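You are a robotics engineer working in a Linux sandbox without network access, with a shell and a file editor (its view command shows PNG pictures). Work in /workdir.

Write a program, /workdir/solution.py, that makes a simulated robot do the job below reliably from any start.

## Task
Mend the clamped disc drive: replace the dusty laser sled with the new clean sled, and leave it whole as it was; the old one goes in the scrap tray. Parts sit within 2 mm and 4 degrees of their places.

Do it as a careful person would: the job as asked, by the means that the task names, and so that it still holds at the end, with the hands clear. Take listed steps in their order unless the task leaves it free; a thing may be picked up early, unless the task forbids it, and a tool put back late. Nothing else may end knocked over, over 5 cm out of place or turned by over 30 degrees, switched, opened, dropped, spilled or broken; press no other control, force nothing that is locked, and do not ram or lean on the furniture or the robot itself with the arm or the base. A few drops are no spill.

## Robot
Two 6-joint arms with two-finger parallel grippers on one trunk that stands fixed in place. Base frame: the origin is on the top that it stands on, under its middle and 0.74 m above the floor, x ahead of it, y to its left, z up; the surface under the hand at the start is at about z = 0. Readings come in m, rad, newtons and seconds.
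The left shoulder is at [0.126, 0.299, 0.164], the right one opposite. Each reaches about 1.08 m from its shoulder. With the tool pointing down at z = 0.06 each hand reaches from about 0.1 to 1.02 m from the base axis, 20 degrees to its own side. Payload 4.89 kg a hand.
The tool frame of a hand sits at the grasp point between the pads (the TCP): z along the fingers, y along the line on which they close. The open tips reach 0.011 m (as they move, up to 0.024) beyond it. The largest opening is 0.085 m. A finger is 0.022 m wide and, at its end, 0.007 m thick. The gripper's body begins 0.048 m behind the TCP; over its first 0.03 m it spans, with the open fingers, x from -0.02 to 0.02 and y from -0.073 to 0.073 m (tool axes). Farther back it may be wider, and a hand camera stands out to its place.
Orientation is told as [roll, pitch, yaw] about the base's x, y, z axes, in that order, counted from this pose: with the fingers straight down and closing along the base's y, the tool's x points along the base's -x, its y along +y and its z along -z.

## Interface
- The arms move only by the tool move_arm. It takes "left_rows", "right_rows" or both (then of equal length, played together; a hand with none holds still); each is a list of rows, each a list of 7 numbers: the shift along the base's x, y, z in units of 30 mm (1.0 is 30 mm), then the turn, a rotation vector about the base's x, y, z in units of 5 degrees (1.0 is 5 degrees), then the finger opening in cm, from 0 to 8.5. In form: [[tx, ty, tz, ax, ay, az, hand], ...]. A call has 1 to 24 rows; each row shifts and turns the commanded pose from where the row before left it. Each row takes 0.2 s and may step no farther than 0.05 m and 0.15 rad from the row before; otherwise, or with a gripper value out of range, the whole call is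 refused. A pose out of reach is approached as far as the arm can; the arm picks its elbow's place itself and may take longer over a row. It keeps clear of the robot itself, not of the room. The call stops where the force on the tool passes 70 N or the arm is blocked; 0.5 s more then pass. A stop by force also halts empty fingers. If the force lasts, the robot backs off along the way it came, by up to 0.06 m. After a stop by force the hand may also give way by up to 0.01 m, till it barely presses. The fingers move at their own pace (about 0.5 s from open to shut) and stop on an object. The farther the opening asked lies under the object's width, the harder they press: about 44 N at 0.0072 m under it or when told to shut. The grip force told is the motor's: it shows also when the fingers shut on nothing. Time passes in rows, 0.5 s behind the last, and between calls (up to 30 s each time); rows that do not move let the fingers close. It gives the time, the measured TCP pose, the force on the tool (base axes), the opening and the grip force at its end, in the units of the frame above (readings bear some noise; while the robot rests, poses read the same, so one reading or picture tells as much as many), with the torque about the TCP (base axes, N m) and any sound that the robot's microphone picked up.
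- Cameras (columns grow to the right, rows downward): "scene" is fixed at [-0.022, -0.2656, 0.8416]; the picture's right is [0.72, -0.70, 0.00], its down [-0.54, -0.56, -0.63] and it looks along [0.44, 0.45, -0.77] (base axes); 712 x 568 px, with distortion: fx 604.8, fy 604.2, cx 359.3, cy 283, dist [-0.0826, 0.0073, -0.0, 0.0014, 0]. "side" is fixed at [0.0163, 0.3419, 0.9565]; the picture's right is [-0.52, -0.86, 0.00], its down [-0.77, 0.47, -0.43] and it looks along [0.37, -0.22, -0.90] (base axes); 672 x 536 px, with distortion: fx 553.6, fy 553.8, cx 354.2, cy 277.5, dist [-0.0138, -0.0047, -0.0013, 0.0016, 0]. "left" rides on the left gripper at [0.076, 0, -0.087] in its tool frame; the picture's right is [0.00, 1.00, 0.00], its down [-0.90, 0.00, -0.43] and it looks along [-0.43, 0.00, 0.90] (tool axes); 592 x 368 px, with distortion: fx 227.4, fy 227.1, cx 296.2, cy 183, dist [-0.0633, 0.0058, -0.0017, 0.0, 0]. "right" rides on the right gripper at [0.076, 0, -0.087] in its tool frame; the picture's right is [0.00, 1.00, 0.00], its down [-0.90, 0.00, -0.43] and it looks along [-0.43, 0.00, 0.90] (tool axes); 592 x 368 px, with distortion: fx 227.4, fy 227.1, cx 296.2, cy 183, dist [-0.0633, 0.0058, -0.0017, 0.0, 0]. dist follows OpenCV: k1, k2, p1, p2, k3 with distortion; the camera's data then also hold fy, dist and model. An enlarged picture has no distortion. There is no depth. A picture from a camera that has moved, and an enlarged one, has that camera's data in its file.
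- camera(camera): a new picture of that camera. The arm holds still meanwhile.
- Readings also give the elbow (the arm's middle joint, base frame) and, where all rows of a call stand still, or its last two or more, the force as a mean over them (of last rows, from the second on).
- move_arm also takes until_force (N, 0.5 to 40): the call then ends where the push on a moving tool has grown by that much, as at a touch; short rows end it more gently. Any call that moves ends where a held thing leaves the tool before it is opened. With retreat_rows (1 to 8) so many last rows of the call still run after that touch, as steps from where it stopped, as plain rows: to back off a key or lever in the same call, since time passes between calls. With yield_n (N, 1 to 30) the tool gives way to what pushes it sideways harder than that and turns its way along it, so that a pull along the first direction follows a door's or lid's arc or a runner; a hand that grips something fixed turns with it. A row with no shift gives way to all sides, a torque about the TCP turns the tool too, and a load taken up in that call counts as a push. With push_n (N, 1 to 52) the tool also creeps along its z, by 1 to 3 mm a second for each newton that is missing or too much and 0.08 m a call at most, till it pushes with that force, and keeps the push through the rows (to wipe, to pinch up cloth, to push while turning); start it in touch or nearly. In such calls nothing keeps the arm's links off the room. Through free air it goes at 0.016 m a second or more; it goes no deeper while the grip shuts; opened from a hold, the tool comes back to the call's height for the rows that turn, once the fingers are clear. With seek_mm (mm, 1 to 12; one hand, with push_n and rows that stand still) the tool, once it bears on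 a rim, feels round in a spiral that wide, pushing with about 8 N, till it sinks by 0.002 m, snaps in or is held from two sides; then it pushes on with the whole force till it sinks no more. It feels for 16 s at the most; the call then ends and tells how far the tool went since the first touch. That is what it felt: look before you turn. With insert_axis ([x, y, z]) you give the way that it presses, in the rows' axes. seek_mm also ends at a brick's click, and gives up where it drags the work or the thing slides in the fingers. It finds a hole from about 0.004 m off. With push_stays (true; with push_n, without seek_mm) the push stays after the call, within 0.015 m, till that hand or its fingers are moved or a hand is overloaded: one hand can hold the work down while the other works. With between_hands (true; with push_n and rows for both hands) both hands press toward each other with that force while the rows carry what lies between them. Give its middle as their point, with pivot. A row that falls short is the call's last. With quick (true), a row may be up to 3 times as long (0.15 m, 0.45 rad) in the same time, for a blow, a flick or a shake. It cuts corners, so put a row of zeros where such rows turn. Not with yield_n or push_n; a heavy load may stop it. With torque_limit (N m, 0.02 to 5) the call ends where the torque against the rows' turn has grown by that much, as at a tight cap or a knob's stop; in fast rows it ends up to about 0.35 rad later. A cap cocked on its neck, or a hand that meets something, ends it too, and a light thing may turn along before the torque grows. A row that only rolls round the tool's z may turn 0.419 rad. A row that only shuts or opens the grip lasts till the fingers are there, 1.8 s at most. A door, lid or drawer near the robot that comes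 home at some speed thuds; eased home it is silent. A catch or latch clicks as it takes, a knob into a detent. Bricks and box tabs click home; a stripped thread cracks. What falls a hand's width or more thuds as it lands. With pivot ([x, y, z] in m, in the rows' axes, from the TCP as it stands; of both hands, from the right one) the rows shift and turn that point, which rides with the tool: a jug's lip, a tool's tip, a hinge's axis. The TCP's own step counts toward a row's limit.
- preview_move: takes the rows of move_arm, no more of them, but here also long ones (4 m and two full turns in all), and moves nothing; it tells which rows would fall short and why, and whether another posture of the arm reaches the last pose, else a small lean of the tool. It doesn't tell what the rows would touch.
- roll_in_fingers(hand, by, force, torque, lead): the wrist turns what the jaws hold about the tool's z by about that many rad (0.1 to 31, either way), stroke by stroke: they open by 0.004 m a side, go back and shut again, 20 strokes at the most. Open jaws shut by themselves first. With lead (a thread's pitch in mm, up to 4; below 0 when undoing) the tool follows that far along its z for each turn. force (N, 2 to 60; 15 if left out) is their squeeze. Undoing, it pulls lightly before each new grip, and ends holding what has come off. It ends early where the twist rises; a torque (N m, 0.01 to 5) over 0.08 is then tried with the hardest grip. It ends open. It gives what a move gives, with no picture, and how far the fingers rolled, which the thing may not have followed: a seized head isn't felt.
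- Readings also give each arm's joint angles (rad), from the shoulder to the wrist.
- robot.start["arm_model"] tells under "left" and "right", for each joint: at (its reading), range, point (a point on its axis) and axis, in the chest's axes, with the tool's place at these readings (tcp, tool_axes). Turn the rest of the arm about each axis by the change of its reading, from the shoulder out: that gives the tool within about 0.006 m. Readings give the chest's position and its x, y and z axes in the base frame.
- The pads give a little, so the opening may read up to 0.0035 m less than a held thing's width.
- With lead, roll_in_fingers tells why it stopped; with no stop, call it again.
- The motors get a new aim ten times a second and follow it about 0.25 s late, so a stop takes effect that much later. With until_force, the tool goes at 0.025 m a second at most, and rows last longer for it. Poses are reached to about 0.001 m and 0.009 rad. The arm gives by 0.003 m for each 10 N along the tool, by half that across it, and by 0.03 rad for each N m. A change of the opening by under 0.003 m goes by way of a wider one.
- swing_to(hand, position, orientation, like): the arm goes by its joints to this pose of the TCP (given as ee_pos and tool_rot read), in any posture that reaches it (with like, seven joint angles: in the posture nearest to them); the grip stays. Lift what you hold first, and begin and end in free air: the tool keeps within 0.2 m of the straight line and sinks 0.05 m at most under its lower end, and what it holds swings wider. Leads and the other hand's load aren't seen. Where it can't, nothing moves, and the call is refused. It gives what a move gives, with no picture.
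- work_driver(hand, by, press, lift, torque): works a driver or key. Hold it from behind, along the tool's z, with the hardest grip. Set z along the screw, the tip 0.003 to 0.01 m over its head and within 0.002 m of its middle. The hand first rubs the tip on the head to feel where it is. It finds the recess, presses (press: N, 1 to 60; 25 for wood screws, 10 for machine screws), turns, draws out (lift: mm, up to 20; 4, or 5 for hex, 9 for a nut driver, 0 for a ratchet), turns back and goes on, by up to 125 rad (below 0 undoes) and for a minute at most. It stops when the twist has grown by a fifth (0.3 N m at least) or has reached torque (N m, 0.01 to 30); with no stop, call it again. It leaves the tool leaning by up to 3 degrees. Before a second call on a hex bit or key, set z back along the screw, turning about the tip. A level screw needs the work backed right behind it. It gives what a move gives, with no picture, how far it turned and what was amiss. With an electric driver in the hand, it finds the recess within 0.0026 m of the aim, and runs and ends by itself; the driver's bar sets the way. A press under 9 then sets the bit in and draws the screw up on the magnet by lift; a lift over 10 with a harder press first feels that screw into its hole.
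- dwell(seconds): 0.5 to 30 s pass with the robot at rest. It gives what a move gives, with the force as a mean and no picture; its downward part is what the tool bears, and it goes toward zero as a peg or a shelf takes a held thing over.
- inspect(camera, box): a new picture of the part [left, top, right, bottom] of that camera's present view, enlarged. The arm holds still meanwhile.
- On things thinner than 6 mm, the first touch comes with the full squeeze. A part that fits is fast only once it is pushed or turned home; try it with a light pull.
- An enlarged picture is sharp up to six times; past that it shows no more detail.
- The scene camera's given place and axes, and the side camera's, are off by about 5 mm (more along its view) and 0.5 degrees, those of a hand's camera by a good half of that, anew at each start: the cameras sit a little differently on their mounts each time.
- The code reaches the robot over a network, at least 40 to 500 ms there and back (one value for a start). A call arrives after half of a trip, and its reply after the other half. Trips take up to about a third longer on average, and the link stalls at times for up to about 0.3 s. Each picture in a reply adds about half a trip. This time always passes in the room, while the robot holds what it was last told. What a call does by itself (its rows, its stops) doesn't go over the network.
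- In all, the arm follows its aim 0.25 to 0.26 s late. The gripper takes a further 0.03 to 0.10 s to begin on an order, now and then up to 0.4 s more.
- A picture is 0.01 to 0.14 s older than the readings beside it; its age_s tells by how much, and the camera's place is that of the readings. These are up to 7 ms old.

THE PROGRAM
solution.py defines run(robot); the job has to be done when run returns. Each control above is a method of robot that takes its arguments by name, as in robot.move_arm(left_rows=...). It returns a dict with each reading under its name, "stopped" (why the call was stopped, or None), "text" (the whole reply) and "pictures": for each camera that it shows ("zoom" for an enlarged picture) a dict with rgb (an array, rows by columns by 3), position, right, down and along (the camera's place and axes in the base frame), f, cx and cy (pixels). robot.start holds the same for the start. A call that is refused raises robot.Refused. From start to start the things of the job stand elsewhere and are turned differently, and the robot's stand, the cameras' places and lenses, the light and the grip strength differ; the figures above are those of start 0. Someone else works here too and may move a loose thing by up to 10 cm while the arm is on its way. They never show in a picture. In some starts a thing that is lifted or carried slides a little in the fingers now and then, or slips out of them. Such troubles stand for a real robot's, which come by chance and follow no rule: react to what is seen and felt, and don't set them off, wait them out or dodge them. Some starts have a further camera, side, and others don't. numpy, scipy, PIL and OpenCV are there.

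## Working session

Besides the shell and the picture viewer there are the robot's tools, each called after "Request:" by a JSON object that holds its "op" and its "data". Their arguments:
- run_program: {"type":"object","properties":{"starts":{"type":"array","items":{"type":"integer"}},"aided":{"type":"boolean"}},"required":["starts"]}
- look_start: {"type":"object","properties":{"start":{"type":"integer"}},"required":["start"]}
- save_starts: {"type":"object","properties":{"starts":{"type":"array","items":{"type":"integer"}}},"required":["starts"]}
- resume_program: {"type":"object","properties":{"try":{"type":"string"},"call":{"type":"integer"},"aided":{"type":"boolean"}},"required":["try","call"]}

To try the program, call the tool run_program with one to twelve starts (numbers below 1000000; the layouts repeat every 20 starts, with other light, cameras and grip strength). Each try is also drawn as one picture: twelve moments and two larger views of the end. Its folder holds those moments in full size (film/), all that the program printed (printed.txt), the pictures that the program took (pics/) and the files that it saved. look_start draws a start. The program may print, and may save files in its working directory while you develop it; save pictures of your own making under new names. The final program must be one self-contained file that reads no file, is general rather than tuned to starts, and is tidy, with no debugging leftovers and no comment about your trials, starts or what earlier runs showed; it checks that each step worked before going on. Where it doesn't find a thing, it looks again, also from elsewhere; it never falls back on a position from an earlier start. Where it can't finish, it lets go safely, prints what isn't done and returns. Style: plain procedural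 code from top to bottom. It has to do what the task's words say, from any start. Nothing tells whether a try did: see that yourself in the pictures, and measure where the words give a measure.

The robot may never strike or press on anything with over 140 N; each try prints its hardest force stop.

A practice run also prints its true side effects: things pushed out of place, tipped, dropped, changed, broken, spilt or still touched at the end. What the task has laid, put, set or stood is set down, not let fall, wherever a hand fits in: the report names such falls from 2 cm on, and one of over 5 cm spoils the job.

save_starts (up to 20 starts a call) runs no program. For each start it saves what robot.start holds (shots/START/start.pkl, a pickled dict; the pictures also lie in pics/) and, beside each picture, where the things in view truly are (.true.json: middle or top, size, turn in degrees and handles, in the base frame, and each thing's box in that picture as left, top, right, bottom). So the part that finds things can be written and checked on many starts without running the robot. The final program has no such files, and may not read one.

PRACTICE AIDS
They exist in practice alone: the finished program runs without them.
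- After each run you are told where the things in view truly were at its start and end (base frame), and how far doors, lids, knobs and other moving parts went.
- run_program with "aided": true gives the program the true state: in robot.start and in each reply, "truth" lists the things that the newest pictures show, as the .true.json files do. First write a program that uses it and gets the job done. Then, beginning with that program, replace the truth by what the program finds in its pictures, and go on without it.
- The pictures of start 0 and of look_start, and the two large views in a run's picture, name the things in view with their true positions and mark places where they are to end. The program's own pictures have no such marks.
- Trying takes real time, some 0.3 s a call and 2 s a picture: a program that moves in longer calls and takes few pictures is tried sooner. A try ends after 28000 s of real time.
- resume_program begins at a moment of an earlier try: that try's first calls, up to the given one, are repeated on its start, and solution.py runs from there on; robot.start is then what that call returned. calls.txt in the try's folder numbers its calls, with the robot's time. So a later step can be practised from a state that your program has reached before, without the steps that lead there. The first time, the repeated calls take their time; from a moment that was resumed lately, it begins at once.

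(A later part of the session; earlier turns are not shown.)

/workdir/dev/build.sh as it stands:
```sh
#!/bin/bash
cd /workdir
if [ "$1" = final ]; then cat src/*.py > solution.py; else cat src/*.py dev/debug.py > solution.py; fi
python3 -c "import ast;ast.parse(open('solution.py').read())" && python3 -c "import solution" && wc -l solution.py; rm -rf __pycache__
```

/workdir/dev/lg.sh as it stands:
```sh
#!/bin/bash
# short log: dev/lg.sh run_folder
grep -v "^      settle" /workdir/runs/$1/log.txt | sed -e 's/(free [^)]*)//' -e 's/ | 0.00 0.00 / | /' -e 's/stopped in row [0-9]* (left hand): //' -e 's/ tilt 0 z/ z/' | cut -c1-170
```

```bash
cd /workdir && for s in 8 12; do echo == $s; dev/lg.sh 032_start$s | sed -n '/DROPPED 0/,$p' | grep -v -E "^      q|sight|measure scrap|in hand|FAILED" | cut -c1-165 | head -$((s==8?16:64)); done; echo == 5;  dev/lg.sh 032_start5 | sed -n '/DROPPED 2/,$p' | grep -v -E "^      q|sight|measure scrap|in hand|FAILED" | cut -c1-165 | head -14
```

```text
== 8
DROPPED 0 299.80 263.68 5.46 | -44.78
  measure dusty sled p51 302.04 270.59 21.15 | -25.32 -19.93 -42.08  q 0.99 0.99 J0.97   TRUE [0.302, 0.269] yaw -51.0 tilt 32 z [0.004, 0.035]
PLAN dusty sled t 239.7 #233 pv 14 hand 295.92 274.53 43.95 | -9.35 24.48 65.84 ->  0.00 -6.00 90.00 24/43 to 303.15 197.79 9.00 | 0.00
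  WAY None
    #236 [0.2967, 0.2804, 0.0562] F [-0.6, -1.2, -0.5] gap 0.0434 [] TOUCH
dusty sled: the fingers met something on the way down
  fallen dusty sled p58 302.10 269.95 21.01 | -24.84 -20.09 -42.18 T31   TRUE [0.302, 0.269] yaw -51.0 tilt 32 z [0.004, 0.035] 
PLAN dusty sled t 306.5 #271 pv 16 hand 296.68 275.21 41.65 | -10.20 30.01 64.61 ->  0.00 0.00 90.00 24/43 to 303.21 197.86 9.01 | 0.00
  WAY None
    #274 [0.2976, 0.2836, 0.056] F [0.1, 0.6, -0.8] gap 0.0426 [] TOUCH
dusty sled: the fingers met something on the way down
  fallen dusty sled p65 301.99 270.09 20.92 | -24.81 -20.15 -42.10 T31   TRUE [0.302, 0.269] yaw -51.0 tilt 32 z [0.004, 0.035] 
PLAN dusty sled t 373.8 #314 pv 21 hand 295.67 273.93 43.68 | -9.74 24.09 65.84 ->  0.00 -6.00 90.00 24/43 to 303.21 197.88 9.24 | 0.00
  WAY None
    #317 [0.2954, 0.2795, 0.0564] F [-0.7, -0.3, 0.5] gap 0.0425 [] TOUCH
dusty sled: the fingers met something on the way down
== 12
DROPPED 0 333.28 325.30 5.16 | 62.22
  measure dusty sled p56 335.08 328.11 4.58 | 93.25  q 1.00 1.00 J1.00 J1.00   TRUE [0.336, 0.328] yaw 93.0 z [0.0, 0.006]
PLAN dusty sled t 302.5 #277 pv 4 hand 335.36 323.15 24.58 | 0.00 13.00 -86.75 ->  0.00 13.00 90.00 42/54 to 318.95 394.62 8.83 | -90.00
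    #283 [0.3354, 0.3215, 0.0301] F [0.7, 0.0, 0.7] gap 0.0541 [] TOUCH
dusty sled: the fingers met something on the way down
  measure dusty sled p61 335.13 327.99 5.05 | 93.24  q 1.00 1.00 1.00 J1.00 J1.00   TRUE [0.336, 0.328] yaw 93.0 z [0.0, 0.006]
PLAN dusty sled t 326.4 #297 pv 2 hand 335.18 326.96 25.06 | 0.00 13.00 93.24 ->  0.00 13.00 0.00 42/54 to 319.02 394.43 9.07 | 0.00
    #306 [0.3346, 0.3275, 0.0256] F [-0.2, -0.1, 6.1] gap 0.0548 [] 
    #307 [0.3352, 0.3278, 0.0257] F [-0.2, 1.6, 1.6] gap 0.0545 [] TOUCH
dusty sled: the fingers met something on the way down
  measure dusty sled p66 335.04 328.12 4.69 | 93.26  q 1.00 1.00 1.00 J1.00 J1.00   TRUE [0.336, 0.328] yaw 93.0 z [0.0, 0.006]
PLAN dusty sled t 354.6 #321 pv 2 hand 335.10 327.09 24.70 | -0.00 -13.00 -86.74 ->  0.00 -13.00 90.00 42/54 to 319.10 394.40 8.84 | -90.00
    #336 [0.3353, 0.3265, 0.0257] F [-0.5, 1.3, 6.3] gap 0.0549 [] 
    #337 [0.3355, 0.3266, 0.026] F [0.6, 0.7, 1.9] gap 0.0546 [] TOUCH
dusty sled: the fingers met something on the way down
  measure dusty sled p71 335.11 327.97 4.34 | 93.30  q 0.69 1.00 1.00 J1.00 J1.00   TRUE [0.336, 0.328] yaw 93.0 z [0.0, 0.006]
PLAN dusty sled t 388.4 #353 pv 4 hand 335.24 325.66 23.47 | 0.00 -6.00 93.30 ->  0.00 -6.00 -90.00 42/54 to 319.03 394.72 8.63 | -90.00
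    #362 [0.3361, 0.3256, 0.0213] F [0.1, 0.3, 1.4] gap 0.0544 [] TOUCH
  picked p74 gap 0.042 lacking -0.6 q 0.79
    #380 [0.3197, 0.3968, 0.0279] F [0.1, 0.1, 0.1] gap 0.042 [] TOUCH
  set down True miss 0.35 0.39 0.57 | -0.05 -0.39 0.03
  measure dusty sled p78 318.84 393.70 8.40 | -89.97  q 1.00 1.00 J1.00 J1.00   TRUE [0.319, 0.394] yaw -90.0 z [0.004, 0.01]
SCRAPPED 0 147 s
  measure dusty sled p82 318.47 393.84 9.01 | -90.00  q 1.00 1.00 J1.00 J1.00   TRUE [0.319, 0.394] yaw -90.0 z [0.004, 0.01]
PLAN dusty sled t 445.6 #399 pv 2 hand 318.47 393.84 29.07 | -0.00 ->  0.00 0.00 33.35 24/35 to 314.65 330.87 42.00 | 0.00 0.00 -56.65
    #413 [0.3186, 0.3942, 0.0269] F [-0.5, -0.1, 0.3] gap 0.0349 [] TOUCH
  picked p83 gap 0.0241 lacking 0.0 q 1.00
DROPPED 1 314.34 330.51 5.16 | -56.48
  fallen dusty sled p92 330.33 325.12 3.81 | -175.33 17.11 105.38 T162   TRUE [0.331, 0.326] yaw -76.0 tilt 163 z [-0.001, 0.015] 
PLAN dusty sled t 551.8 #449 pv 2 hand 332.89 322.94 28.76 | -4.67 -17.11 -74.62 ->  0.00 0.00 90.00 42/54 to 319.15 394.56 3.81 | 180.00 0.00 -90.00
    #460 [0.333, 0.3236, 0.0262] F [0.4, 0.1, 0.4] gap 0.0544 [] TOUCH
    #470 [0.3336, 0.3236, 0.0321] F [-1.9, -0.5, 9.0] gap 0.0347 [] 
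    #471 [0.3337, 0.3237, 0.032] F [-2.6, -0.5, 8.8] gap 0.0347 [] 
dusty sled: the fingers didn't close on it, or not on it alone
  fallen dusty sled p99 334.00 325.22 3.87 | 175.88 -16.75 -75.78 T162   TRUE [0.335, 0.326] yaw -77.0 tilt 163 z [0.0, 0.015] 
PLAN dusty sled t 633.8 #491 pv 2 hand 336.33 322.78 28.82 | 4.12 16.75 104.22 ->  0.00 0.00 90.00 42/54 to 318.96 394.58 3.84 | 180.00 0.00 -90.00
    #499 [0.3362, 0.3215, 0.0271] F [-0.9, 0.8, 0.2] gap 0.0542 [] TOUCH
  picked p101 gap 0.0418 lacking -0.7 q 
    #516 [0.3197, 0.3844, 0.0282] F [-1.0, 0.1, 1.2] gap 0.0418 [] TOUCH
  set down True miss -0.22 -0.50 -1.18 | -0.11 0.00 0.05
  fallen dusty sled p106 318.83 394.57 3.21 | 179.98 -0.48 -90.24 T179  
SCRAPPED 1 255 s
  fallen dusty sled p113 319.01 394.46 3.48 | -179.36 -0.29 90.12 T179  
PLAN dusty sled t 748.3 #555 pv 2 hand 319.30 394.33 28.54 | 0.29 0.64 0.13 ->  0.00 0.00 5.90 24/35 to 356.91 372.55 30.00 | -180.00 0.00 95.90
    #562 [0.3194, 0.3945, 0.027] F [-0.3, 0.3, 0.3] gap 0.0352 [] TOUCH
  picked p113 gap 0.0238 lacking -0.1 q 
DROPPED 2 357.03 372.02 8.25 | 95.79
  fallen dusty sled p122 356.41 370.69 3.63 | 179.70 -0.69 -75.95 T179   TRUE [0.357, 0.371] yaw -76.0 tilt 180 z [0.004, 0.01] 
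PLAN dusty sled t 843.6 #597 pv 4 hand 356.46 371.01 28.69 | -0.69 0.30 14.05 ->  0.00 0.00 -0.20 24/35 to 463.75 290.72 0.40 | -180.00 0.00 -90.20
  WAY ('356.41 370.72 33.13 | -45.00', '-17.50 30.31 0.00 | 0.00 0.00 0.00')
    #603 [0.3563, 0.37, 0.0339] F [-0.4, 0.1, 0.6] gap 0.0001 [] TOUCH
  dragged 338.31 400.59 3.63 | 179.70 -0.69 -75.95
  fallen dusty sled p127 342.99 393.85 3.14 | -179.50 -0.19 103.87 T179   TRUE [0.344, 0.394] yaw -76.0 tilt 180 z [0.004, 0.01] 
PLAN dusty sled t 907.8 #620 pv 4 hand 343.22 393.82 28.20 | 0.19 0.50 13.88 ->  0.00 0.00 -0.20 24/35 to 463.75 290.72 0.40 | 180.00 0.00 89.80
    #635 [0.343, 0.3936, 0.027] F [-0.6, -0.2, -0.4] gap 0.0356 [] TOUCH
  picked p127 gap 0.0241 lacking -0.4 q 
    #656 [0.4637, 0.2902, 0.0245] F [-0.1, 0.3, -0.3] gap 0.0241 [] TOUCH
  set down True miss 0.23 0.28 1.07 | -0.06 -0.11 -0.09
  fallen dusty sled p132 463.58 290.54 -0.87 | -179.74 -0.04 90.04 T179   TRUE [0.464, 0.291] yaw -90.0 tilt 180 z [0.0, 0.006] 
PLAN dusty sled t 1006.7 #678 pv 2 hand 463.68 290.52 22.23 | -0.26 0.04 -89.96 ->  0.00 0.00 89.80 42/54 to 463.75 290.72 0.40 | -180.00 0.00 -90.20
  WAY None
    #681 [0.4636, 0.2906, 0.0355] F [1.0, 0.4, -0.1] gap 0.0544 [] TOUCH
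dusty sled: the fingers met something on the way down
  fallen dusty sled p137 463.42 290.54 -0.57 | -179.51 -0.24 90.03 T179   TRUE [0.464, 0.291] yaw -90.0 tilt 180 z [0.0, 0.006] 
== 5
DROPPED 2 281.97 473.67 8.29 | 168.21
  measure dusty sled p75 283.19 474.54 8.39 | 168.39  q 1.00 1.00 J0.77 J0.77   TRUE [0.283, 0.474] yaw 169.0 z [0.004, 0.01]
PLAN dusty sled t 540.3 #675 pv 307 hand 285.45 474.07 27.52 | -0.00 6.00 -11.61 ->  0.00 6.00 89.67 42/49 to 464.44 391.54 5.49 | -90.33
  WAY None
    #699 [0.2873, 0.4746, 0.0471] F [0.8, 0.6, 2.3] gap 0.0492 [] TOUCH
dusty sled: the fingers met something on the way down
  measure dusty sled p78 283.07 474.17 8.61 | 168.34  q 1.00 1.00 1.00 J1.00 J1.00   TRUE [0.283, 0.473] yaw 168.0 z [0.004, 0.01]
PLAN dusty sled t 690.4 #1000 pv 313 hand 284.18 479.55 29.69 | -0.00 6.00 78.34 ->  0.00 6.00 -0.33 24/35 to 464.44 391.54 5.49 | 89.67
  WAY None
    #1016 [0.2842, 0.4809, 0.0426] F [0.7, 0.1, 1.2] gap 0.0353 [] TOUCH
dusty sled: the fingers met something on the way down
  measure dusty sled p81 282.32 474.14 8.30 | 168.18  q 1.00 1.00 1.00 J1.00 J1.00   TRUE [0.282, 0.473] yaw 168.0 z [0.004, 0.01]
PLAN dusty sled t 835.4 #1368 pv 356 hand 285.28 488.32 29.38 | 0.00 -6.00 -101.82 ->  0.00 -6.00 -0.33 24/35 to 464.44 391.54 5.49 | -90.33
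  WAY None
```

```bash
cd /workdir && cp -r src /tmp/src_drag && cp /tmp/src_v9/*.py src/ && sed -i "/^hook('way_out'/d; /^hook('drag'/d" dev/debug.py && dev/build.sh && grep -n "^DROP" solution.py; find runs -name '*.pkl' -delete; du -sh runs
```

```text
1221 solution.py
1156:DROP,MAXDROPS={},0  # {'clean sled':0.55,'dusty sled':0.5,'deck plate':0.4,'lid':0.15},6
3.7G	runs
```

Request:
{"op": "run_program", "data": {"starts": [5000,5021,5042,5063,5084,5105,5126,5147,5168,5189,5210,5231]}}

```text
start 5000: the program ran to its end; ended at 479 s after 433 calls; force stops 0; side effects: none; picture: runs/033_start5000/film.png
truly, at the start (base frame, m): clean sled middle [0.347, -0.157, 0.006], turned -115.0 degrees; taped drive lid middle [0.356, 0.172, 0.043], turned -90.0 degrees; drv scrap top [0.32, 0.345, 0.004], turned -90.0 degrees; leaflet middle [0.615, 0.044, 0.133], turned -91.0 degrees; scrap tray middle [0.32, 0.345, 0.013], turned -90.0 degrees
truly, at the end (base frame, m): clean sled middle [0.319, 0.172, 0.028], turned -90.0 degrees; taped drive lid middle [0.356, 0.172, 0.043], turned -90.0 degrees; dusty laser sled middle [0.32, 0.345, 0.007], turned -90.0 degrees; drv scrap top [0.32, 0.345, 0.004], turned -90.0 degrees; scrap tray middle [0.32, 0.345, 0.013], turned -90.0 degrees; fan motor middle [0.44, -0.544, 0.041], turned -90.0 degrees; heater coil middle [0.43, -0.645, 0.031], turned -90.0 degrees; intake grille middle [0.325, -0.56, 0.041], turned -90.0 degrees; lint filter middle [0.325, -0.61, 0.041], turned -90.0 degrees; nozzle grille middle [0.315, -0.66, 0.03], turned -90.0 degrees; leaflet middle [0.623, -0.88, 0.133], turned -90.0 degrees
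0.6/0.3 0.5/0.0 0.4/0.1 MENDED
END t 478.7 calls 433 pics 88 cpu 23

start 5021: the program ran to its end; ended at 491 s after 385 calls; force stops 0; side effects: none; picture: runs/033_start5021/film.png
truly, at the start (base frame, m): clean sled middle [0.301, -0.122, 0.006], turned -91.0 degrees; taped drive lid middle [0.356, 0.222, 0.043], turned -90.0 degrees; drv scrap top [0.32, 0.395, 0.004], turned -90.0 degrees; leaflet middle [0.616, 0.116, 0.133], turned -87.0 degrees; scrap tray middle [0.32, 0.395, 0.013], turned -90.0 degrees
truly, at the end (base frame, m): clean sled middle [0.319, 0.222, 0.028], turned -90.0 degrees; taped drive lid middle [0.356, 0.222, 0.043], turned -90.0 degrees; dusty laser sled middle [0.32, 0.396, 0.007], turned -91.0 degrees; drv scrap top [0.32, 0.395, 0.004], turned -90.0 degrees; scrap tray middle [0.32, 0.395, 0.013], turned -90.0 degrees; fan motor middle [0.44, -0.494, 0.041], turned -90.0 degrees; heater coil middle [0.43, -0.595, 0.031], turned -90.0 degrees; lint filter middle [0.325, -0.56, 0.041], turned -90.0 degrees; intake grille middle [0.325, -0.51, 0.041], turned -90.0 degrees; nozzle grille middle [0.315, -0.61, 0.03], turned -90.0 degrees; leaflet middle [0.623, -0.83, 0.133], turned -90.0 degrees
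0.3/0.3 0.6/0.3 0.6/0.1 MENDED
END t 491.0 calls 385 pics 86 cpu 25

start 5042: the program ran to its end; ended at 460 s after 367 calls; force stops 0; side effects: none; picture: runs/033_start5042/film.png
truly, at the start (base frame, m): clean sled middle [0.337, -0.106, 0.006], turned -92.0 degrees; taped drive lid middle [0.356, 0.222, 0.043], turned -90.0 degrees; drv scrap top [0.32, 0.395, 0.004], turned -90.0 degrees; leaflet middle [0.624, 0.121, 0.133], turned -91.0 degrees; scrap tray middle [0.32, 0.395, 0.013], turned -90.0 degrees
truly, at the end (base frame, m): clean sled middle [0.319, 0.222, 0.028], turned -90.0 degrees; taped drive lid middle [0.356, 0.222, 0.043], turned -90.0 degrees; dusty laser sled middle [0.32, 0.395, 0.007], turned -90.0 degrees; drv scrap top [0.32, 0.395, 0.004], turned -90.0 degrees; scrap tray middle [0.32, 0.395, 0.013], turned -90.0 degrees; fan motor middle [0.44, -0.494, 0.041], turned -90.0 degrees; heater coil middle [0.43, -0.595, 0.031], turned -90.0 degrees; lint filter middle [0.325, -0.56, 0.041], turned -90.0 degrees; intake grille middle [0.325, -0.51, 0.041], turned -90.0 degrees; nozzle grille middle [0.315, -0.61, 0.03], turned -90.0 degrees; leaflet middle [0.623, -0.83, 0.133], turned -90.0 degrees
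1.0/0.1 0.6/0.2 0.4/0.2 MENDED
END t 460.3 calls 367 pics 81 cpu 21

start 5063: the program ran to its end; ended at 510 s after 462 calls; force stops 0; side effects: none; picture: runs/033_start5063/film.png
truly, at the start (base frame, m): clean sled middle [0.337, -0.107, 0.006], turned -107.0 degrees; taped drive lid middle [0.356, 0.222, 0.043], turned -90.0 degrees; drv scrap top [0.32, 0.395, 0.004], turned -90.0 degrees; leaflet middle [0.622, 0.128, 0.133], turned -92.0 degrees; scrap tray middle [0.32, 0.395, 0.013], turned -90.0 degrees
truly, at the end (base frame, m): clean sled middle [0.318, 0.222, 0.028], turned -90.0 degrees; taped drive lid middle [0.356, 0.222, 0.043], turned -90.0 degrees; dusty laser sled middle [0.32, 0.396, 0.007], turned -90.0 degrees; drv scrap top [0.32, 0.395, 0.004], turned -90.0 degrees; scrap tray middle [0.32, 0.395, 0.013], turned -90.0 degrees; fan motor middle [0.44, -0.494, 0.041], turned -90.0 degrees; heater coil middle [0.43, -0.595, 0.031], turned -90.0 degrees; lint filter middle [0.325, -0.56, 0.041], turned -90.0 degrees; intake grille middle [0.325, -0.51, 0.041], turned -90.0 degrees; nozzle grille middle [0.315, -0.61, 0.03], turned -90.0 degrees; leaflet middle [0.624, -0.83, 0.133], turned -90.0 degrees; leaflet middle [0.622, 0.128, 0.133], turned -92.0 degrees
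0.5/0.2 0.2/0.1 0.4/0.0 MENDED
END t 509.6 calls 462 pics 88 cpu 23

start 5084: the program ran to its end; ended at 401 s after 358 calls; force stops 0; side effects: none; picture: runs/033_start5084/film.png
truly, at the start (base frame, m): clean sled middle [0.299, -0.097, 0.016], turned -92.0 degrees; taped drive lid middle [0.356, 0.222, 0.043], turned -90.0 degrees; drv scrap top [0.32, 0.395, 0.004], turned -90.0 degrees; leaflet middle [0.624, 0.127, 0.133], turned -91.0 degrees; scrap tray middle [0.32, 0.395, 0.013], turned -90.0 degrees
truly, at the end (base frame, m): clean sled middle [0.319, 0.222, 0.028], turned -90.0 degrees; taped drive lid middle [0.356, 0.222, 0.043], turned -90.0 degrees; dusty laser sled middle [0.32, 0.395, 0.007], turned -90.0 degrees; drv scrap top [0.32, 0.395, 0.004], turned -90.0 degrees; scrap tray middle [0.32, 0.395, 0.013], turned -90.0 degrees; fan motor middle [0.44, -0.494, 0.041], turned -90.0 degrees; heater coil middle [0.43, -0.595, 0.031], turned -90.0 degrees; lint filter middle [0.325, -0.56, 0.041], turned -90.0 degrees; intake grille middle [0.325, -0.51, 0.041], turned -90.0 degrees; nozzle grille middle [0.315, -0.61, 0.03], turned -90.0 degrees; leaflet middle [0.623, -0.83, 0.133], turned -90.0 degrees; leaflet middle [0.624, 0.127, 0.133], turned -91.0 degrees
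1.1/0.1 0.9/0.1 0.5/0.2 MENDED
END t 401.2 calls 358 pics 81 cpu 20

start 5105: the program ran to its end; ended at 413 s after 349 calls; force stops 0; side effects: none; picture: runs/033_start5105/film.png
truly, at the start (base frame, m): clean sled middle [0.316, -0.042, 0.006], turned -70.0 degrees; taped drive lid middle [0.356, 0.322, 0.043], turned -90.0 degrees; drv scrap top [0.32, 0.495, 0.004], turned -90.0 degrees; leaflet middle [0.625, 0.215, 0.133], turned -90.0 degrees; scrap tray middle [0.32, 0.495, 0.013], turned -90.0 degrees
truly, at the end (base frame, m): clean sled middle [0.319, 0.321, 0.028], turned -90.0 degrees; taped drive lid middle [0.356, 0.322, 0.043], turned -90.0 degrees; dusty laser sled middle [0.32, 0.494, 0.007], turned -90.0 degrees; drv scrap top [0.32, 0.495, 0.004], turned -90.0 degrees; scrap tray middle [0.32, 0.495, 0.013], turned -90.0 degrees; heater coil middle [0.43, -0.495, 0.031], turned -90.0 degrees; fan motor middle [0.44, -0.394, 0.041], turned -90.0 degrees; lint filter middle [0.325, -0.46, 0.041], turned -90.0 degrees; nozzle grille middle [0.315, -0.51, 0.03], turned -90.0 degrees; leaflet middle [0.624, -0.73, 0.133], turned -90.0 degrees; intake grille middle [0.325, -0.41, 0.041], turned -90.0 degrees
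0.5/0.1 0.9/0.0 0.5/0.1 MENDED
END t 412.5 calls 349 pics 79 cpu 20

start 5126: the program ran to its end; ended at 541 s after 375 calls; force stops 0; side effects: none; picture: runs/033_start5126/film.png
truly, at the start (base frame, m): clean sled middle [0.3, -0.09, 0.016], turned -90.0 degrees; taped drive lid middle [0.356, 0.222, 0.043], turned -90.0 degrees; drv scrap top [0.32, 0.395, 0.004], turned -90.0 degrees; leaflet middle [0.61, 0.103, 0.133], turned -88.0 degrees; scrap tray middle [0.32, 0.395, 0.013], turned -90.0 degrees
truly, at the end (base frame, m): clean sled middle [0.319, 0.222, 0.028], turned -90.0 degrees; taped drive lid middle [0.356, 0.222, 0.043], turned -90.0 degrees; dusty laser sled middle [0.321, 0.395, 0.007], turned -90.0 degrees; drv scrap top [0.32, 0.395, 0.004], turned -90.0 degrees; scrap tray middle [0.32, 0.395, 0.013], turned -90.0 degrees; fan motor middle [0.44, -0.494, 0.041], turned -90.0 degrees; heater coil middle [0.43, -0.595, 0.031], turned -90.0 degrees; lint filter middle [0.325, -0.56, 0.041], turned -90.0 degrees; intake grille middle [0.325, -0.51, 0.041], turned -90.0 degrees; nozzle grille middle [0.315, -0.61, 0.03], turned -90.0 degrees; leaflet middle [0.624, -0.83, 0.133], turned -90.0 degrees
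0.4/0.2 0.5/0.1 0.5/0.0 MENDED
END t 540.4 calls 375 pics 81 cpu 21

start 5147: the program ran to its end; ended at 537 s after 378 calls; force stops 0; side effects: none; picture: runs/033_start5147/film.png
truly, at the start (base frame, m): clean sled middle [0.318, -0.136, 0.006], turned -115.0 degrees; taped drive lid middle [0.356, 0.222, 0.043], turned -90.0 degrees; drv scrap top [0.32, 0.395, 0.004], turned -90.0 degrees; leaflet middle [0.605, 0.122, 0.133], turned -84.0 degrees; scrap tray middle [0.32, 0.395, 0.013], turned -90.0 degrees
truly, at the end (base frame, m): clean sled middle [0.318, 0.223, 0.028], turned -90.0 degrees; taped drive lid middle [0.356, 0.222, 0.043], turned -90.0 degrees; dusty laser sled middle [0.319, 0.395, 0.007], turned -90.0 degrees; drv scrap top [0.32, 0.396, 0.004], turned -90.0 degrees; scrap tray middle [0.32, 0.396, 0.013], turned -90.0 degrees; fan motor middle [0.44, -0.494, 0.041], turned -90.0 degrees; heater coil middle [0.43, -0.595, 0.031], turned -90.0 degrees; lint filter middle [0.325, -0.56, 0.041], turned -90.0 degrees; intake grille middle [0.325, -0.51, 0.041], turned -90.0 degrees; nozzle grille middle [0.315, -0.61, 0.03], turned -90.0 degrees; leaflet middle [0.624, -0.83, 0.133], turned -90.0 degrees; leaflet middle [0.605, 0.122, 0.133], turned -84.0 degrees
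0.9/0.2 0.8/0.2 0.4/0.0 MENDED
END t 537.2 calls 378 pics 81 cpu 20

start 5168: the program ran to its end; ended at 597 s after 425 calls; force stops 0; side effects: none; picture: runs/033_start5168/film.png
truly, at the start (base frame, m): clean sled middle [0.25, 0.06, 0.016], turned -90.0 degrees; taped drive lid middle [0.306, 0.372, 0.043], turned -90.0 degrees; drv scrap top [0.303, 0.198, 0.004], turned 67.0 degrees; leaflet middle [0.558, 0.246, 0.133], turned -84.0 degrees; scrap tray middle [0.303, 0.198, 0.013], turned 67.0 degrees; fan motor middle [0.39, -0.344, 0.041], turned -90.0 degrees
truly, at the end (base frame, m): clean sled middle [0.269, 0.372, 0.028], turned -90.0 degrees; taped drive lid middle [0.306, 0.372, 0.043], turned -90.0 degrees; dusty laser sled middle [0.303, 0.198, 0.007], turned -90.0 degrees; drv scrap top [0.303, 0.198, 0.004], turned 67.0 degrees; scrap tray middle [0.303, 0.198, 0.013], turned 67.0 degrees; leaflet middle [0.558, 0.246, 0.133], turned -84.0 degrees; leaflet middle [0.573, -0.68, 0.133], turned -90.0 degrees; heater coil middle [0.38, -0.445, 0.031], turned -90.0 degrees; fan motor middle [0.39, -0.344, 0.041], turned -90.0 degrees; nozzle grille middle [0.265, -0.46, 0.03], turned -90.0 degrees; lint filter middle [0.275, -0.41, 0.041], turned -90.0 degrees; intake grille middle [0.275, -0.36, 0.041], turned -90.0 degrees
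0.4/0.1 0.3/0.0 0.2/0.0 MENDED
END t 596.5 calls 425 pics 83 cpu 22

start 5189: the program ran to its end; ended at 492 s after 466 calls; force stops 0; side effects: none; picture: runs/033_start5189/film.png
truly, at the start (base frame, m): clean sled middle [0.342, -0.141, 0.006], turned -80.0 degrees; taped drive lid middle [0.356, 0.222, 0.043], turned -90.0 degrees; drv scrap top [0.32, 0.395, 0.004], turned -90.0 degrees; leaflet middle [0.603, 0.057, 0.133], turned -85.0 degrees; scrap tray middle [0.32, 0.395, 0.013], turned -90.0 degrees
truly, at the end (base frame, m): clean sled middle [0.319, 0.222, 0.028], turned -90.0 degrees; taped drive lid middle [0.356, 0.222, 0.043], turned -90.0 degrees; dusty laser sled middle [0.32, 0.395, 0.007], turned -90.0 degrees; drv scrap top [0.321, 0.394, 0.004], turned -90.0 degrees; scrap tray middle [0.321, 0.394, 0.013], turned -90.0 degrees; fan motor middle [0.44, -0.494, 0.041], turned -90.0 degrees; heater coil middle [0.43, -0.595, 0.031], turned -90.0 degrees; lint filter middle [0.325, -0.56, 0.041], turned -90.0 degrees; intake grille middle [0.325, -0.51, 0.041], turned -90.0 degrees; nozzle grille middle [0.315, -0.61, 0.03], turned -90.0 degrees; leaflet middle [0.623, -0.83, 0.133], turned -90.0 degrees
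0.5/0.4 0.5/0.1 0.5/0.1 MENDED
END t 492.0 calls 466 pics 88 cpu 23

start 5210: the program ran to its end; ended at 640 s after 500 calls; force stops 0; side effects: none; picture: runs/033_start5210/film.png
truly, at the start (base frame, m): clean sled middle [0.356, -0.18, 0.006], turned -87.0 degrees; taped drive lid middle [0.356, 0.172, 0.043], turned -90.0 degrees; drv scrap top [0.32, 0.345, 0.004], turned -90.0 degrees; leaflet middle [0.599, 0.042, 0.133], turned -83.0 degrees; scrap tray middle [0.32, 0.345, 0.013], turned -90.0 degrees
truly, at the end (base frame, m): clean sled middle [0.319, 0.172, 0.028], turned -90.0 degrees; deck plate middle [0.335, 0.172, 0.029], turned -90.0 degrees; taped drive lid middle [0.356, 0.172, 0.043], turned -90.0 degrees; dusty laser sled middle [0.32, 0.345, 0.007], turned -90.0 degrees; drv scrap top [0.32, 0.345, 0.004], turned -90.0 degrees; scrap tray middle [0.32, 0.345, 0.013], turned -90.0 degrees; fan motor middle [0.44, -0.544, 0.041], turned -90.0 degrees; heater coil middle [0.43, -0.645, 0.031], turned -90.0 degrees; intake grille middle [0.325, -0.56, 0.041], turned -90.0 degrees; lint filter middle [0.325, -0.61, 0.041], turned -90.0 degrees; nozzle grille middle [0.315, -0.66, 0.03], turned -90.0 degrees; leaflet middle [0.623, -0.88, 0.133], turned -90.0 degrees
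deck plate: it slipped out of the fingers
0.3/0.4 0.5/0.4 0.3/0.1 0.3/0.4 MENDED
END t 639.5 calls 500 pics 103 cpu 30

start 5231: the program ran to its end; ended at 604 s after 490 calls; force stops 0; side effects: none; picture: runs/033_start5231/film.png
truly, at the start (base frame, m): clean sled middle [0.341, -0.119, 0.006], turned -120.0 degrees; taped drive lid middle [0.356, 0.222, 0.043], turned -90.0 degrees; drv scrap top [0.32, 0.395, 0.004], turned -90.0 degrees; leaflet middle [0.608, 0.024, 0.133], turned -87.0 degrees; scrap tray middle [0.32, 0.395, 0.013], turned -90.0 degrees
truly, at the end (base frame, m): clean sled middle [0.319, 0.221, 0.028], turned -90.0 degrees; taped drive lid middle [0.356, 0.222, 0.043], turned -90.0 degrees; dusty laser sled middle [0.32, 0.394, 0.007], turned -90.0 degrees; drv scrap top [0.321, 0.395, 0.004], turned -90.0 degrees; scrap tray middle [0.321, 0.395, 0.013], turned -90.0 degrees; fan motor middle [0.44, -0.494, 0.041], turned -90.0 degrees; heater coil middle [0.43, -0.595, 0.031], turned -90.0 degrees; lint filter middle [0.325, -0.56, 0.041], turned -90.0 degrees; intake grille middle [0.325, -0.51, 0.041], turned -90.0 degrees; nozzle grille middle [0.315, -0.61, 0.03], turned -90.0 degrees; leaflet middle [0.623, -0.83, 0.133], turned -90.0 degrees
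clean sled: the fingers met something on the way down
0.8/0.1 0.6/0.0 0.2/0.0 MENDED
END t 604.0 calls 490 pics 96 cpu 26
```

```bash
cd /workdir; dev/lg.sh 033_start5231 | grep -B6 -A8 "met something" | cut -c1-190; for s in 5084 5042; do dev/lg.sh 033_start$s | grep -B5 "clean sled sits" | cut -c1-190; done; head -c 300 solution.py | head -3; grep -n "^DROP" solution.py
```

```text
  measure block mat p26 382.48 -131.05 1.82 | -0.07  q 0.54 1.00 1.00 J1.00 J1.00 
  sight clean sled p28 340.32 -120.07 7.24 | -2.69 0.44 -29.63 q 1.00
  measure clean sled p30 340.47 -119.24 6.98 | -29.57  q 1.00 1.00 J0.98 J1.00 
  measure clean sled p32 340.66 -119.67 5.13 | 0.20 -3.74 -29.48  q 1.00 1.00 J0.83 
PLAN clean sled t 74.5 #62 pv 2 hand 336.34 -117.30 23.98 | 0.20 2.26 -29.46 ->  0.00 6.00 -0.07 42/54 to 298.73 -90.95 17.12 | -0.07
    #73 [0.3377, -0.117, 0.0236] F [0.1, -0.7, 0.2] gap 0.0546 [] TOUCH
clean sled: the fingers met something on the way down
  measure clean sled p35 340.10 -119.40 8.47 | -29.60  q 0.90 1.00 1.00 J0.95 J0.98 
PLAN clean sled t 101.3 #83 pv 2 hand 337.14 -124.62 28.53 | 60.40 ->  0.00 0.00 89.93 24/35 to 298.73 -90.95 17.12 | 0.00 0.00 -0.07
    #99 [0.3373, -0.1254, 0.0261] F [0.5, 0.3, 0.2] gap 0.0349 [] TOUCH
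  picked p36 gap 0.0239 lacking 0.0 q 1.00
  in hand p37 change 0.10 1.35 -0.86 | 1.14 -0.27 0.81 q 1.00 1.00 0.26 0.24 
  in hand p38 change 0.00 0.06 -0.09 | 0.06 -0.10 -0.09 q 1.00 1.00 0.25 0.28 
    #124 [0.2986, -0.0978, 0.0382] F [-0.3, 0.2, 1.3] gap 0.0239 [] TOUCH
  set down True miss 0.23 -0.16 0.07 | 0.34 0.34 -0.12
  in hand p59 change 0.55 0.18 0.06 | 0.69 -0.75 0.11 q 1.00 1.00 0.13 0.26 
  in hand p60 change 0.04 0.00 -0.03 | -0.00 0.01 -0.02 q 0.99 0.99 0.32 0.31 
    #252 [0.3179, 0.222, 0.0478] F [0.3, -0.2, 0.6] gap 0.0417 [] TOUCH
  set down True miss -0.23 -0.24 0.62 | 0.17 -0.10 0.08
  measure clean sled p62 318.74 222.93 28.25 | -0.22  q 1.00 1.00 J1.00 J0.96 
The clean sled sits 1.1 mm and 0.1 degrees from its place.
  in hand p59 change 0.12 0.16 -0.30 | 0.57 -0.37 -0.20 q 1.00 1.00 0.35 0.08 
  in hand p60 change 0.03 -0.01 -0.02 | -0.05 -0.01 -0.02 q 0.99 0.99 0.15 0.32 
    #257 [0.3198, 0.2224, 0.0485] F [0.2, 0.5, 1.2] gap 0.0418 [] TOUCH
  set down True miss -0.36 -0.05 -0.11 | 0.12 0.13 -0.13
  measure clean sled p62 318.85 222.73 30.37 | -0.14  q 1.00 1.00 J0.90 J0.90 
The clean sled sits 1.0 mm and 0.1 degrees from its place.
"""Mend the clamped disc drive: lid off, deck plate out, swap the laser sled, plate in, lid on.

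The left hand does the work. Its camera finds each thing by fitting the thing's edges to
1156:DROP,MAXDROPS={},0  # {'clean sled':0.55,'dusty sled':0.5,'deck plate':0.4,'lid':0.15},6
```

Request:
{"op": "run_program", "data": {"starts": [5252,5273,5294,5315,5336,5357,5378,5399,5408,5423,5446,5461]}}

```text
start 5252: the program ran to its end; ended at 487 s after 381 calls; force stops 0; side effects: none; picture: runs/034_start5252/film.png
truly, at the start (base frame, m): clean sled middle [0.355, -0.097, 0.006], turned -86.0 degrees; taped drive lid middle [0.356, 0.222, 0.043], turned -90.0 degrees; drv scrap top [0.32, 0.395, 0.004], turned -90.0 degrees; leaflet middle [0.606, 0.103, 0.133], turned -85.0 degrees; scrap tray middle [0.32, 0.395, 0.013], turned -90.0 degrees
truly, at the end (base frame, m): clean sled middle [0.319, 0.222, 0.028], turned -90.0 degrees; taped drive lid middle [0.356, 0.222, 0.043], turned -90.0 degrees; dusty laser sled middle [0.32, 0.395, 0.007], turned -90.0 degrees; drv scrap top [0.32, 0.395, 0.004], turned -90.0 degrees; scrap tray middle [0.32, 0.395, 0.013], turned -90.0 degrees; fan motor middle [0.44, -0.494, 0.041], turned -90.0 degrees; heater coil middle [0.43, -0.595, 0.031], turned -90.0 degrees; lint filter middle [0.325, -0.56, 0.041], turned -90.0 degrees; intake grille middle [0.325, -0.51, 0.041], turned -90.0 degrees; nozzle grille middle [0.315, -0.61, 0.03], turned -90.0 degrees; leaflet middle [0.623, -0.83, 0.133], turned -90.0 degrees
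0.6/0.2 0.5/0.1 0.3/0.0 MENDED
END t 487.3 calls 381 pics 88 cpu 25

start 5273: the program ran to its end; ended at 413 s after 363 calls; force stops 0; side effects: none; picture: runs/034_start5273/film.png
truly, at the start (base frame, m): clean sled middle [0.305, -0.141, 0.006], turned -85.0 degrees; taped drive lid middle [0.356, 0.222, 0.043], turned -90.0 degrees; drv scrap top [0.32, 0.395, 0.004], turned -90.0 degrees; leaflet middle [0.622, 0.112, 0.133], turned -88.0 degrees; scrap tray middle [0.32, 0.395, 0.013], turned -90.0 degrees
truly, at the end (base frame, m): clean sled middle [0.319, 0.222, 0.028], turned -90.0 degrees; taped drive lid middle [0.356, 0.222, 0.043], turned -90.0 degrees; dusty laser sled middle [0.32, 0.395, 0.007], turned -90.0 degrees; drv scrap top [0.32, 0.395, 0.004], turned -90.0 degrees; scrap tray middle [0.32, 0.395, 0.013], turned -90.0 degrees; fan motor middle [0.44, -0.494, 0.041], turned -90.0 degrees; heater coil middle [0.43, -0.595, 0.031], turned -90.0 degrees; lint filter middle [0.325, -0.56, 0.041], turned -90.0 degrees; intake grille middle [0.325, -0.51, 0.041], turned -90.0 degrees; nozzle grille middle [0.315, -0.61, 0.03], turned -90.0 degrees; leaflet middle [0.623, -0.83, 0.133], turned -90.0 degrees
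0.3/0.1 0.5/0.0 0.3/0.0 MENDED
END t 412.7 calls 363 pics 81 cpu 23

start 5294: the program ran to its end; ended at 465 s after 400 calls; force stops 0; side effects: none; picture: runs/034_start5294/film.png
truly, at the start (base frame, m): clean sled middle [0.339, -0.01, 0.006], turned -84.0 degrees; taped drive lid middle [0.356, 0.322, 0.043], turned -90.0 degrees; drv scrap top [0.32, 0.495, 0.004], turned -90.0 degrees; leaflet middle [0.59, 0.181, 0.133], turned -81.0 degrees; scrap tray middle [0.32, 0.495, 0.013], turned -90.0 degrees
truly, at the end (base frame, m): clean sled middle [0.319, 0.321, 0.028], turned -89.0 degrees; taped drive lid middle [0.356, 0.322, 0.043], turned -90.0 degrees; dusty laser sled middle [0.32, 0.494, 0.007], turned -91.0 degrees; drv scrap top [0.32, 0.495, 0.004], turned -90.0 degrees; scrap tray middle [0.32, 0.495, 0.013], turned -90.0 degrees; heater coil middle [0.43, -0.495, 0.031], turned -90.0 degrees; fan motor middle [0.44, -0.394, 0.041], turned -90.0 degrees; lint filter middle [0.325, -0.46, 0.041], turned -90.0 degrees; nozzle grille middle [0.315, -0.51, 0.03], turned -90.0 degrees; leaflet middle [0.623, -0.73, 0.133], turned -90.0 degrees; intake grille middle [0.325, -0.41, 0.041], turned -90.0 degrees
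0.6/0.6 0.6/0.4 0.3/0.0 MENDED
END t 465.3 calls 400 pics 79 cpu 22

start 5315: the program ran to its end; ended at 504 s after 455 calls; force stops 0; side effects: none; picture: runs/034_start5315/film.png
truly, at the start (base frame, m): clean sled middle [0.348, -0.146, 0.006], turned -104.0 degrees; taped drive lid middle [0.356, 0.172, 0.043], turned -90.0 degrees; drv scrap top [0.32, 0.345, 0.004], turned -90.0 degrees; leaflet middle [0.596, 0.074, 0.133], turned -82.0 degrees; scrap tray middle [0.32, 0.345, 0.013], turned -90.0 degrees
truly, at the end (base frame, m): clean sled middle [0.319, 0.171, 0.028], turned -90.0 degrees; taped drive lid middle [0.356, 0.172, 0.043], turned -90.0 degrees; dusty laser sled middle [0.32, 0.345, 0.007], turned -90.0 degrees; drv scrap top [0.32, 0.345, 0.004], turned -90.0 degrees; scrap tray middle [0.32, 0.345, 0.013], turned -90.0 degrees; fan motor middle [0.44, -0.544, 0.041], turned -90.0 degrees; heater coil middle [0.43, -0.645, 0.031], turned -90.0 degrees; intake grille middle [0.325, -0.56, 0.041], turned -90.0 degrees; lint filter middle [0.325, -0.61, 0.041], turned -90.0 degrees; nozzle grille middle [0.315, -0.66, 0.03], turned -90.0 degrees; leaflet middle [0.597, 0.072, 0.133], turned -82.0 degrees; leaflet middle [0.623, -0.88, 0.133], turned -90.0 degrees
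deck plate: it slipped out of the fingers
0.7/0.2 0.3/0.1 0.4/0.0 MENDED
END t 503.6 calls 455 pics 91 cpu 26

start 5336: the program ran to its end; ended at 493 s after 420 calls; force stops 0; side effects: none; picture: runs/034_start5336/film.png
truly, at the start (base frame, m): clean sled middle [0.335, -0.031, 0.006], turned -72.0 degrees; taped drive lid middle [0.356, 0.322, 0.043], turned -90.0 degrees; drv scrap top [0.32, 0.495, 0.004], turned -90.0 degrees; scrap tray middle [0.32, 0.495, 0.013], turned -90.0 degrees; leaflet middle [0.614, 0.22, 0.133], turned -90.0 degrees
truly, at the end (base frame, m): clean sled middle [0.319, 0.322, 0.028], turned -90.0 degrees; taped drive lid middle [0.356, 0.322, 0.043], turned -90.0 degrees; dusty laser sled middle [0.32, 0.495, 0.007], turned -90.0 degrees; drv scrap top [0.32, 0.495, 0.004], turned -90.0 degrees; scrap tray middle [0.32, 0.495, 0.013], turned -90.0 degrees; heater coil middle [0.43, -0.495, 0.031], turned -90.0 degrees; lint filter middle [0.325, -0.46, 0.041], turned -90.0 degrees; fan motor middle [0.44, -0.394, 0.041], turned -90.0 degrees; nozzle grille middle [0.315, -0.51, 0.03], turned -90.0 degrees; leaflet middle [0.623, -0.73, 0.133], turned -90.0 degrees; intake grille middle [0.325, -0.41, 0.041], turned -90.0 degrees; leaflet middle [0.614, 0.22, 0.133], turned -90.0 degrees
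lid: it slipped out of the fingers
0.9/0.1 0.3/0.2 0.5/0.0 MENDED
END t 492.9 calls 420 pics 82 cpu 22

start 5357: the program ran to its end; ended at 554 s after 421 calls; force stops 0; side effects: none; picture: runs/034_start5357/film.png
truly, at the start (base frame, m): clean sled middle [0.352, -0.108, 0.006], turned -97.0 degrees; taped drive lid middle [0.356, 0.222, 0.043], turned -90.0 degrees; drv scrap top [0.32, 0.395, 0.004], turned -90.0 degrees; leaflet middle [0.621, 0.067, 0.133], turned -88.0 degrees; scrap tray middle [0.32, 0.395, 0.013], turned -90.0 degrees
truly, at the end (base frame, m): clean sled middle [0.319, 0.222, 0.028], turned -90.0 degrees; taped drive lid middle [0.356, 0.222, 0.043], turned -90.0 degrees; dusty laser sled middle [0.32, 0.395, 0.007], turned -90.0 degrees; drv scrap top [0.32, 0.395, 0.004], turned -90.0 degrees; scrap tray middle [0.32, 0.395, 0.013], turned -90.0 degrees; fan motor middle [0.44, -0.494, 0.041], turned -90.0 degrees; heater coil middle [0.43, -0.595, 0.031], turned -90.0 degrees; lint filter middle [0.325, -0.56, 0.041], turned -90.0 degrees; intake grille middle [0.325, -0.51, 0.041], turned -90.0 degrees; nozzle grille middle [0.315, -0.61, 0.03], turned -90.0 degrees; leaflet middle [0.624, -0.83, 0.133], turned -90.0 degrees
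0.8/0.1 0.3/0.1 0.3/0.0 MENDED
END t 553.4 calls 421 pics 88 cpu 24

start 5378: the program ran to its end; ended at 420 s after 393 calls; force stops 0; side effects: none; picture: runs/034_start5378/film.png
truly, at the start (base frame, m): clean sled middle [0.3, -0.09, 0.016], turned -90.0 degrees; taped drive lid middle [0.356, 0.222, 0.043], turned -90.0 degrees; drv scrap top [0.32, 0.395, 0.004], turned -90.0 degrees; leaflet middle [0.623, 0.125, 0.133], turned -89.0 degrees; scrap tray middle [0.32, 0.395, 0.013], turned -90.0 degrees
truly, at the end (base frame, m): clean sled middle [0.319, 0.222, 0.028], turned -90.0 degrees; taped drive lid middle [0.356, 0.222, 0.043], turned -90.0 degrees; dusty laser sled middle [0.321, 0.395, 0.007], turned -90.0 degrees; drv scrap top [0.32, 0.395, 0.004], turned -90.0 degrees; scrap tray middle [0.32, 0.395, 0.013], turned -90.0 degrees; fan motor middle [0.44, -0.494, 0.041], turned -90.0 degrees; heater coil middle [0.43, -0.595, 0.031], turned -90.0 degrees; lint filter middle [0.325, -0.56, 0.041], turned -90.0 degrees; intake grille middle [0.325, -0.51, 0.041], turned -90.0 degrees; nozzle grille middle [0.315, -0.61, 0.03], turned -90.0 degrees; leaflet middle [0.623, -0.83, 0.133], turned -90.0 degrees; leaflet middle [0.623, 0.125, 0.133], turned -89.0 degrees
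0.5/0.0 0.7/0.3 0.5/0.1 MENDED
END t 420.0 calls 393 pics 81 cpu 22

start 5399: the program ran to its end; ended at 785 s after 534 calls; force stops 0; side effects: none; picture: runs/034_start5399/film.png
truly, at the start (base frame, m): clean sled middle [0.347, -0.075, 0.006], turned -80.0 degrees; taped drive lid middle [0.356, 0.272, 0.043], turned -90.0 degrees; drv scrap top [0.32, 0.445, 0.004], turned -90.0 degrees; scrap tray middle [0.32, 0.445, 0.013], turned -90.0 degrees; leaflet middle [0.6, 0.169, 0.133], turned -85.0 degrees
truly, at the end (base frame, m): clean sled middle [0.319, 0.272, 0.028], turned -90.0 degrees; taped drive lid middle [0.356, 0.272, 0.043], turned -90.0 degrees; dusty laser sled middle [0.32, 0.445, 0.007], turned -90.0 degrees; drv scrap top [0.32, 0.445, 0.004], turned -90.0 degrees; scrap tray middle [0.32, 0.445, 0.013], turned -90.0 degrees; heater coil middle [0.43, -0.545, 0.031], turned -90.0 degrees; fan motor middle [0.44, -0.444, 0.041], turned -90.0 degrees; lint filter middle [0.325, -0.51, 0.041], turned -90.0 degrees; nozzle grille middle [0.315, -0.56, 0.03], turned -90.0 degrees; intake grille middle [0.325, -0.46, 0.041], turned -90.0 degrees; leaflet middle [0.623, -0.78, 0.133], turned -90.0 degrees; leaflet middle [0.6, 0.169, 0.133], turned -85.0 degrees
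deck plate: it slipped out of the fingers
0.6/0.2 0.4/0.2 1.0/0.4 0.4/0.0 MENDED
END t 785.2 calls 534 pics 99 cpu 30

start 5408: the program ran to its end; ended at 420 s after 424 calls; force stops 0; side effects: none; picture: runs/034_start5408/film.png
truly, at the start (base frame, m): clean sled middle [0.25, 0.06, 0.016], turned -90.0 degrees; taped drive lid middle [0.306, 0.372, 0.043], turned -90.0 degrees; drv scrap top [0.303, 0.198, 0.004], turned 67.0 degrees; leaflet middle [0.558, 0.246, 0.133], turned -84.0 degrees; scrap tray middle [0.303, 0.198, 0.013], turned 67.0 degrees; fan motor middle [0.39, -0.344, 0.041], turned -90.0 degrees
truly, at the end (base frame, m): clean sled middle [0.27, 0.372, 0.028], turned -90.0 degrees; taped drive lid middle [0.306, 0.372, 0.043], turned -90.0 degrees; dusty laser sled middle [0.303, 0.198, 0.007], turned -89.0 degrees; drv scrap top [0.303, 0.198, 0.004], turned 67.0 degrees; scrap tray middle [0.303, 0.198, 0.013], turned 67.0 degrees; leaflet middle [0.558, 0.246, 0.133], turned -84.0 degrees; leaflet middle [0.573, -0.68, 0.133], turned -90.0 degrees; heater coil middle [0.38, -0.445, 0.031], turned -90.0 degrees; fan motor middle [0.39, -0.344, 0.041], turned -90.0 degrees; nozzle grille middle [0.265, -0.46, 0.03], turned -90.0 degrees; lint filter middle [0.275, -0.41, 0.041], turned -90.0 degrees; intake grille middle [0.275, -0.36, 0.041], turned -90.0 degrees
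0.8/0.0 0.8/0.5 0.2/0.1 MENDED
END t 420.1 calls 424 pics 83 cpu 23

start 5423: the program ran to its end; ended at 453 s after 419 calls; force stops 0; side effects: none; picture: runs/034_start5423/film.png
truly, at the start (base frame, m): clean sled middle [0.337, -0.107, 0.006], turned -107.0 degrees; taped drive lid middle [0.356, 0.222, 0.043], turned -90.0 degrees; drv scrap top [0.32, 0.395, 0.004], turned -90.0 degrees; leaflet middle [0.622, 0.128, 0.133], turned -92.0 degrees; scrap tray middle [0.32, 0.395, 0.013], turned -90.0 degrees
truly, at the end (base frame, m): clean sled middle [0.32, 0.221, 0.028], turned -90.0 degrees; taped drive lid middle [0.356, 0.222, 0.043], turned -90.0 degrees; dusty laser sled middle [0.321, 0.394, 0.007], turned -89.0 degrees; drv scrap top [0.32, 0.395, 0.004], turned -90.0 degrees; scrap tray middle [0.32, 0.395, 0.013], turned -90.0 degrees; fan motor middle [0.44, -0.494, 0.041], turned -90.0 degrees; heater coil middle [0.43, -0.595, 0.031], turned -90.0 degrees; lint filter middle [0.325, -0.56, 0.041], turned -90.0 degrees; intake grille middle [0.325, -0.51, 0.041], turned -90.0 degrees; nozzle grille middle [0.315, -0.61, 0.03], turned -90.0 degrees; leaflet middle [0.623, -0.83, 0.133], turned -90.0 degrees
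0.8/0.2 0.4/0.1 0.4/0.2 MENDED
END t 452.8 calls 419 pics 88 cpu 24

start 5446: the program ran to its end; ended at 514 s after 464 calls; force stops 0; side effects: none; picture: runs/034_start5446/film.png
truly, at the start (base frame, m): clean sled middle [0.3, -0.09, 0.016], turned -90.0 degrees; taped drive lid middle [0.356, 0.222, 0.043], turned -90.0 degrees; drv scrap top [0.32, 0.395, 0.004], turned -90.0 degrees; leaflet middle [0.61, 0.103, 0.133], turned -88.0 degrees; scrap tray middle [0.32, 0.395, 0.013], turned -90.0 degrees
truly, at the end (base frame, m): clean sled middle [0.319, 0.221, 0.028], turned -90.0 degrees; deck plate middle [0.335, 0.221, 0.029], turned -90.0 degrees; taped drive lid middle [0.356, 0.222, 0.043], turned -90.0 degrees; dusty laser sled middle [0.32, 0.394, 0.007], turned -90.0 degrees; drv scrap top [0.32, 0.395, 0.004], turned -90.0 degrees; scrap tray middle [0.32, 0.395, 0.013], turned -90.0 degrees; fan motor middle [0.44, -0.494, 0.041], turned -90.0 degrees; heater coil middle [0.43, -0.595, 0.031], turned -90.0 degrees; lint filter middle [0.325, -0.56, 0.041], turned -90.0 degrees; intake grille middle [0.325, -0.51, 0.041], turned -90.0 degrees; nozzle grille middle [0.315, -0.61, 0.03], turned -90.0 degrees; leaflet middle [0.623, -0.83, 0.133], turned -90.0 degrees
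lid: it slipped out of the fingers
0.8/0.1 0.5/0.0 0.8/0.0 0.3/0.1 MENDED
END t 513.9 calls 464 pics 97 cpu 25

start 5461: the program ran to its end; ended at 482 s after 441 calls; force stops 0; side effects: none; picture: runs/034_start5461/film.png
truly, at the start (base frame, m): clean sled middle [0.301, -0.122, 0.006], turned -91.0 degrees; taped drive lid middle [0.356, 0.222, 0.043], turned -90.0 degrees; drv scrap top [0.32, 0.395, 0.004], turned -90.0 degrees; scrap tray middle [0.32, 0.395, 0.013], turned -90.0 degrees; leaflet middle [0.616, 0.116, 0.133], turned -87.0 degrees
truly, at the end (base frame, m): clean sled middle [0.319, 0.221, 0.028], turned -90.0 degrees; taped drive lid middle [0.356, 0.222, 0.043], turned -90.0 degrees; dusty laser sled middle [0.32, 0.394, 0.007], turned -91.0 degrees; drv scrap top [0.32, 0.394, 0.004], turned -90.0 degrees; scrap tray middle [0.32, 0.394, 0.013], turned -90.0 degrees; fan motor middle [0.44, -0.494, 0.041], turned -90.0 degrees; heater coil middle [0.43, -0.595, 0.031], turned -90.0 degrees; lint filter middle [0.325, -0.56, 0.041], turned -90.0 degrees; intake grille middle [0.325, -0.51, 0.041], turned -90.0 degrees; nozzle grille middle [0.315, -0.61, 0.03], turned -90.0 degrees; leaflet middle [0.623, -0.83, 0.133], turned -90.0 degrees
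0.9/0.0 0.5/0.1 0.5/0.2 MENDED
END t 481.9 calls 441 pics 86 cpu 27
```

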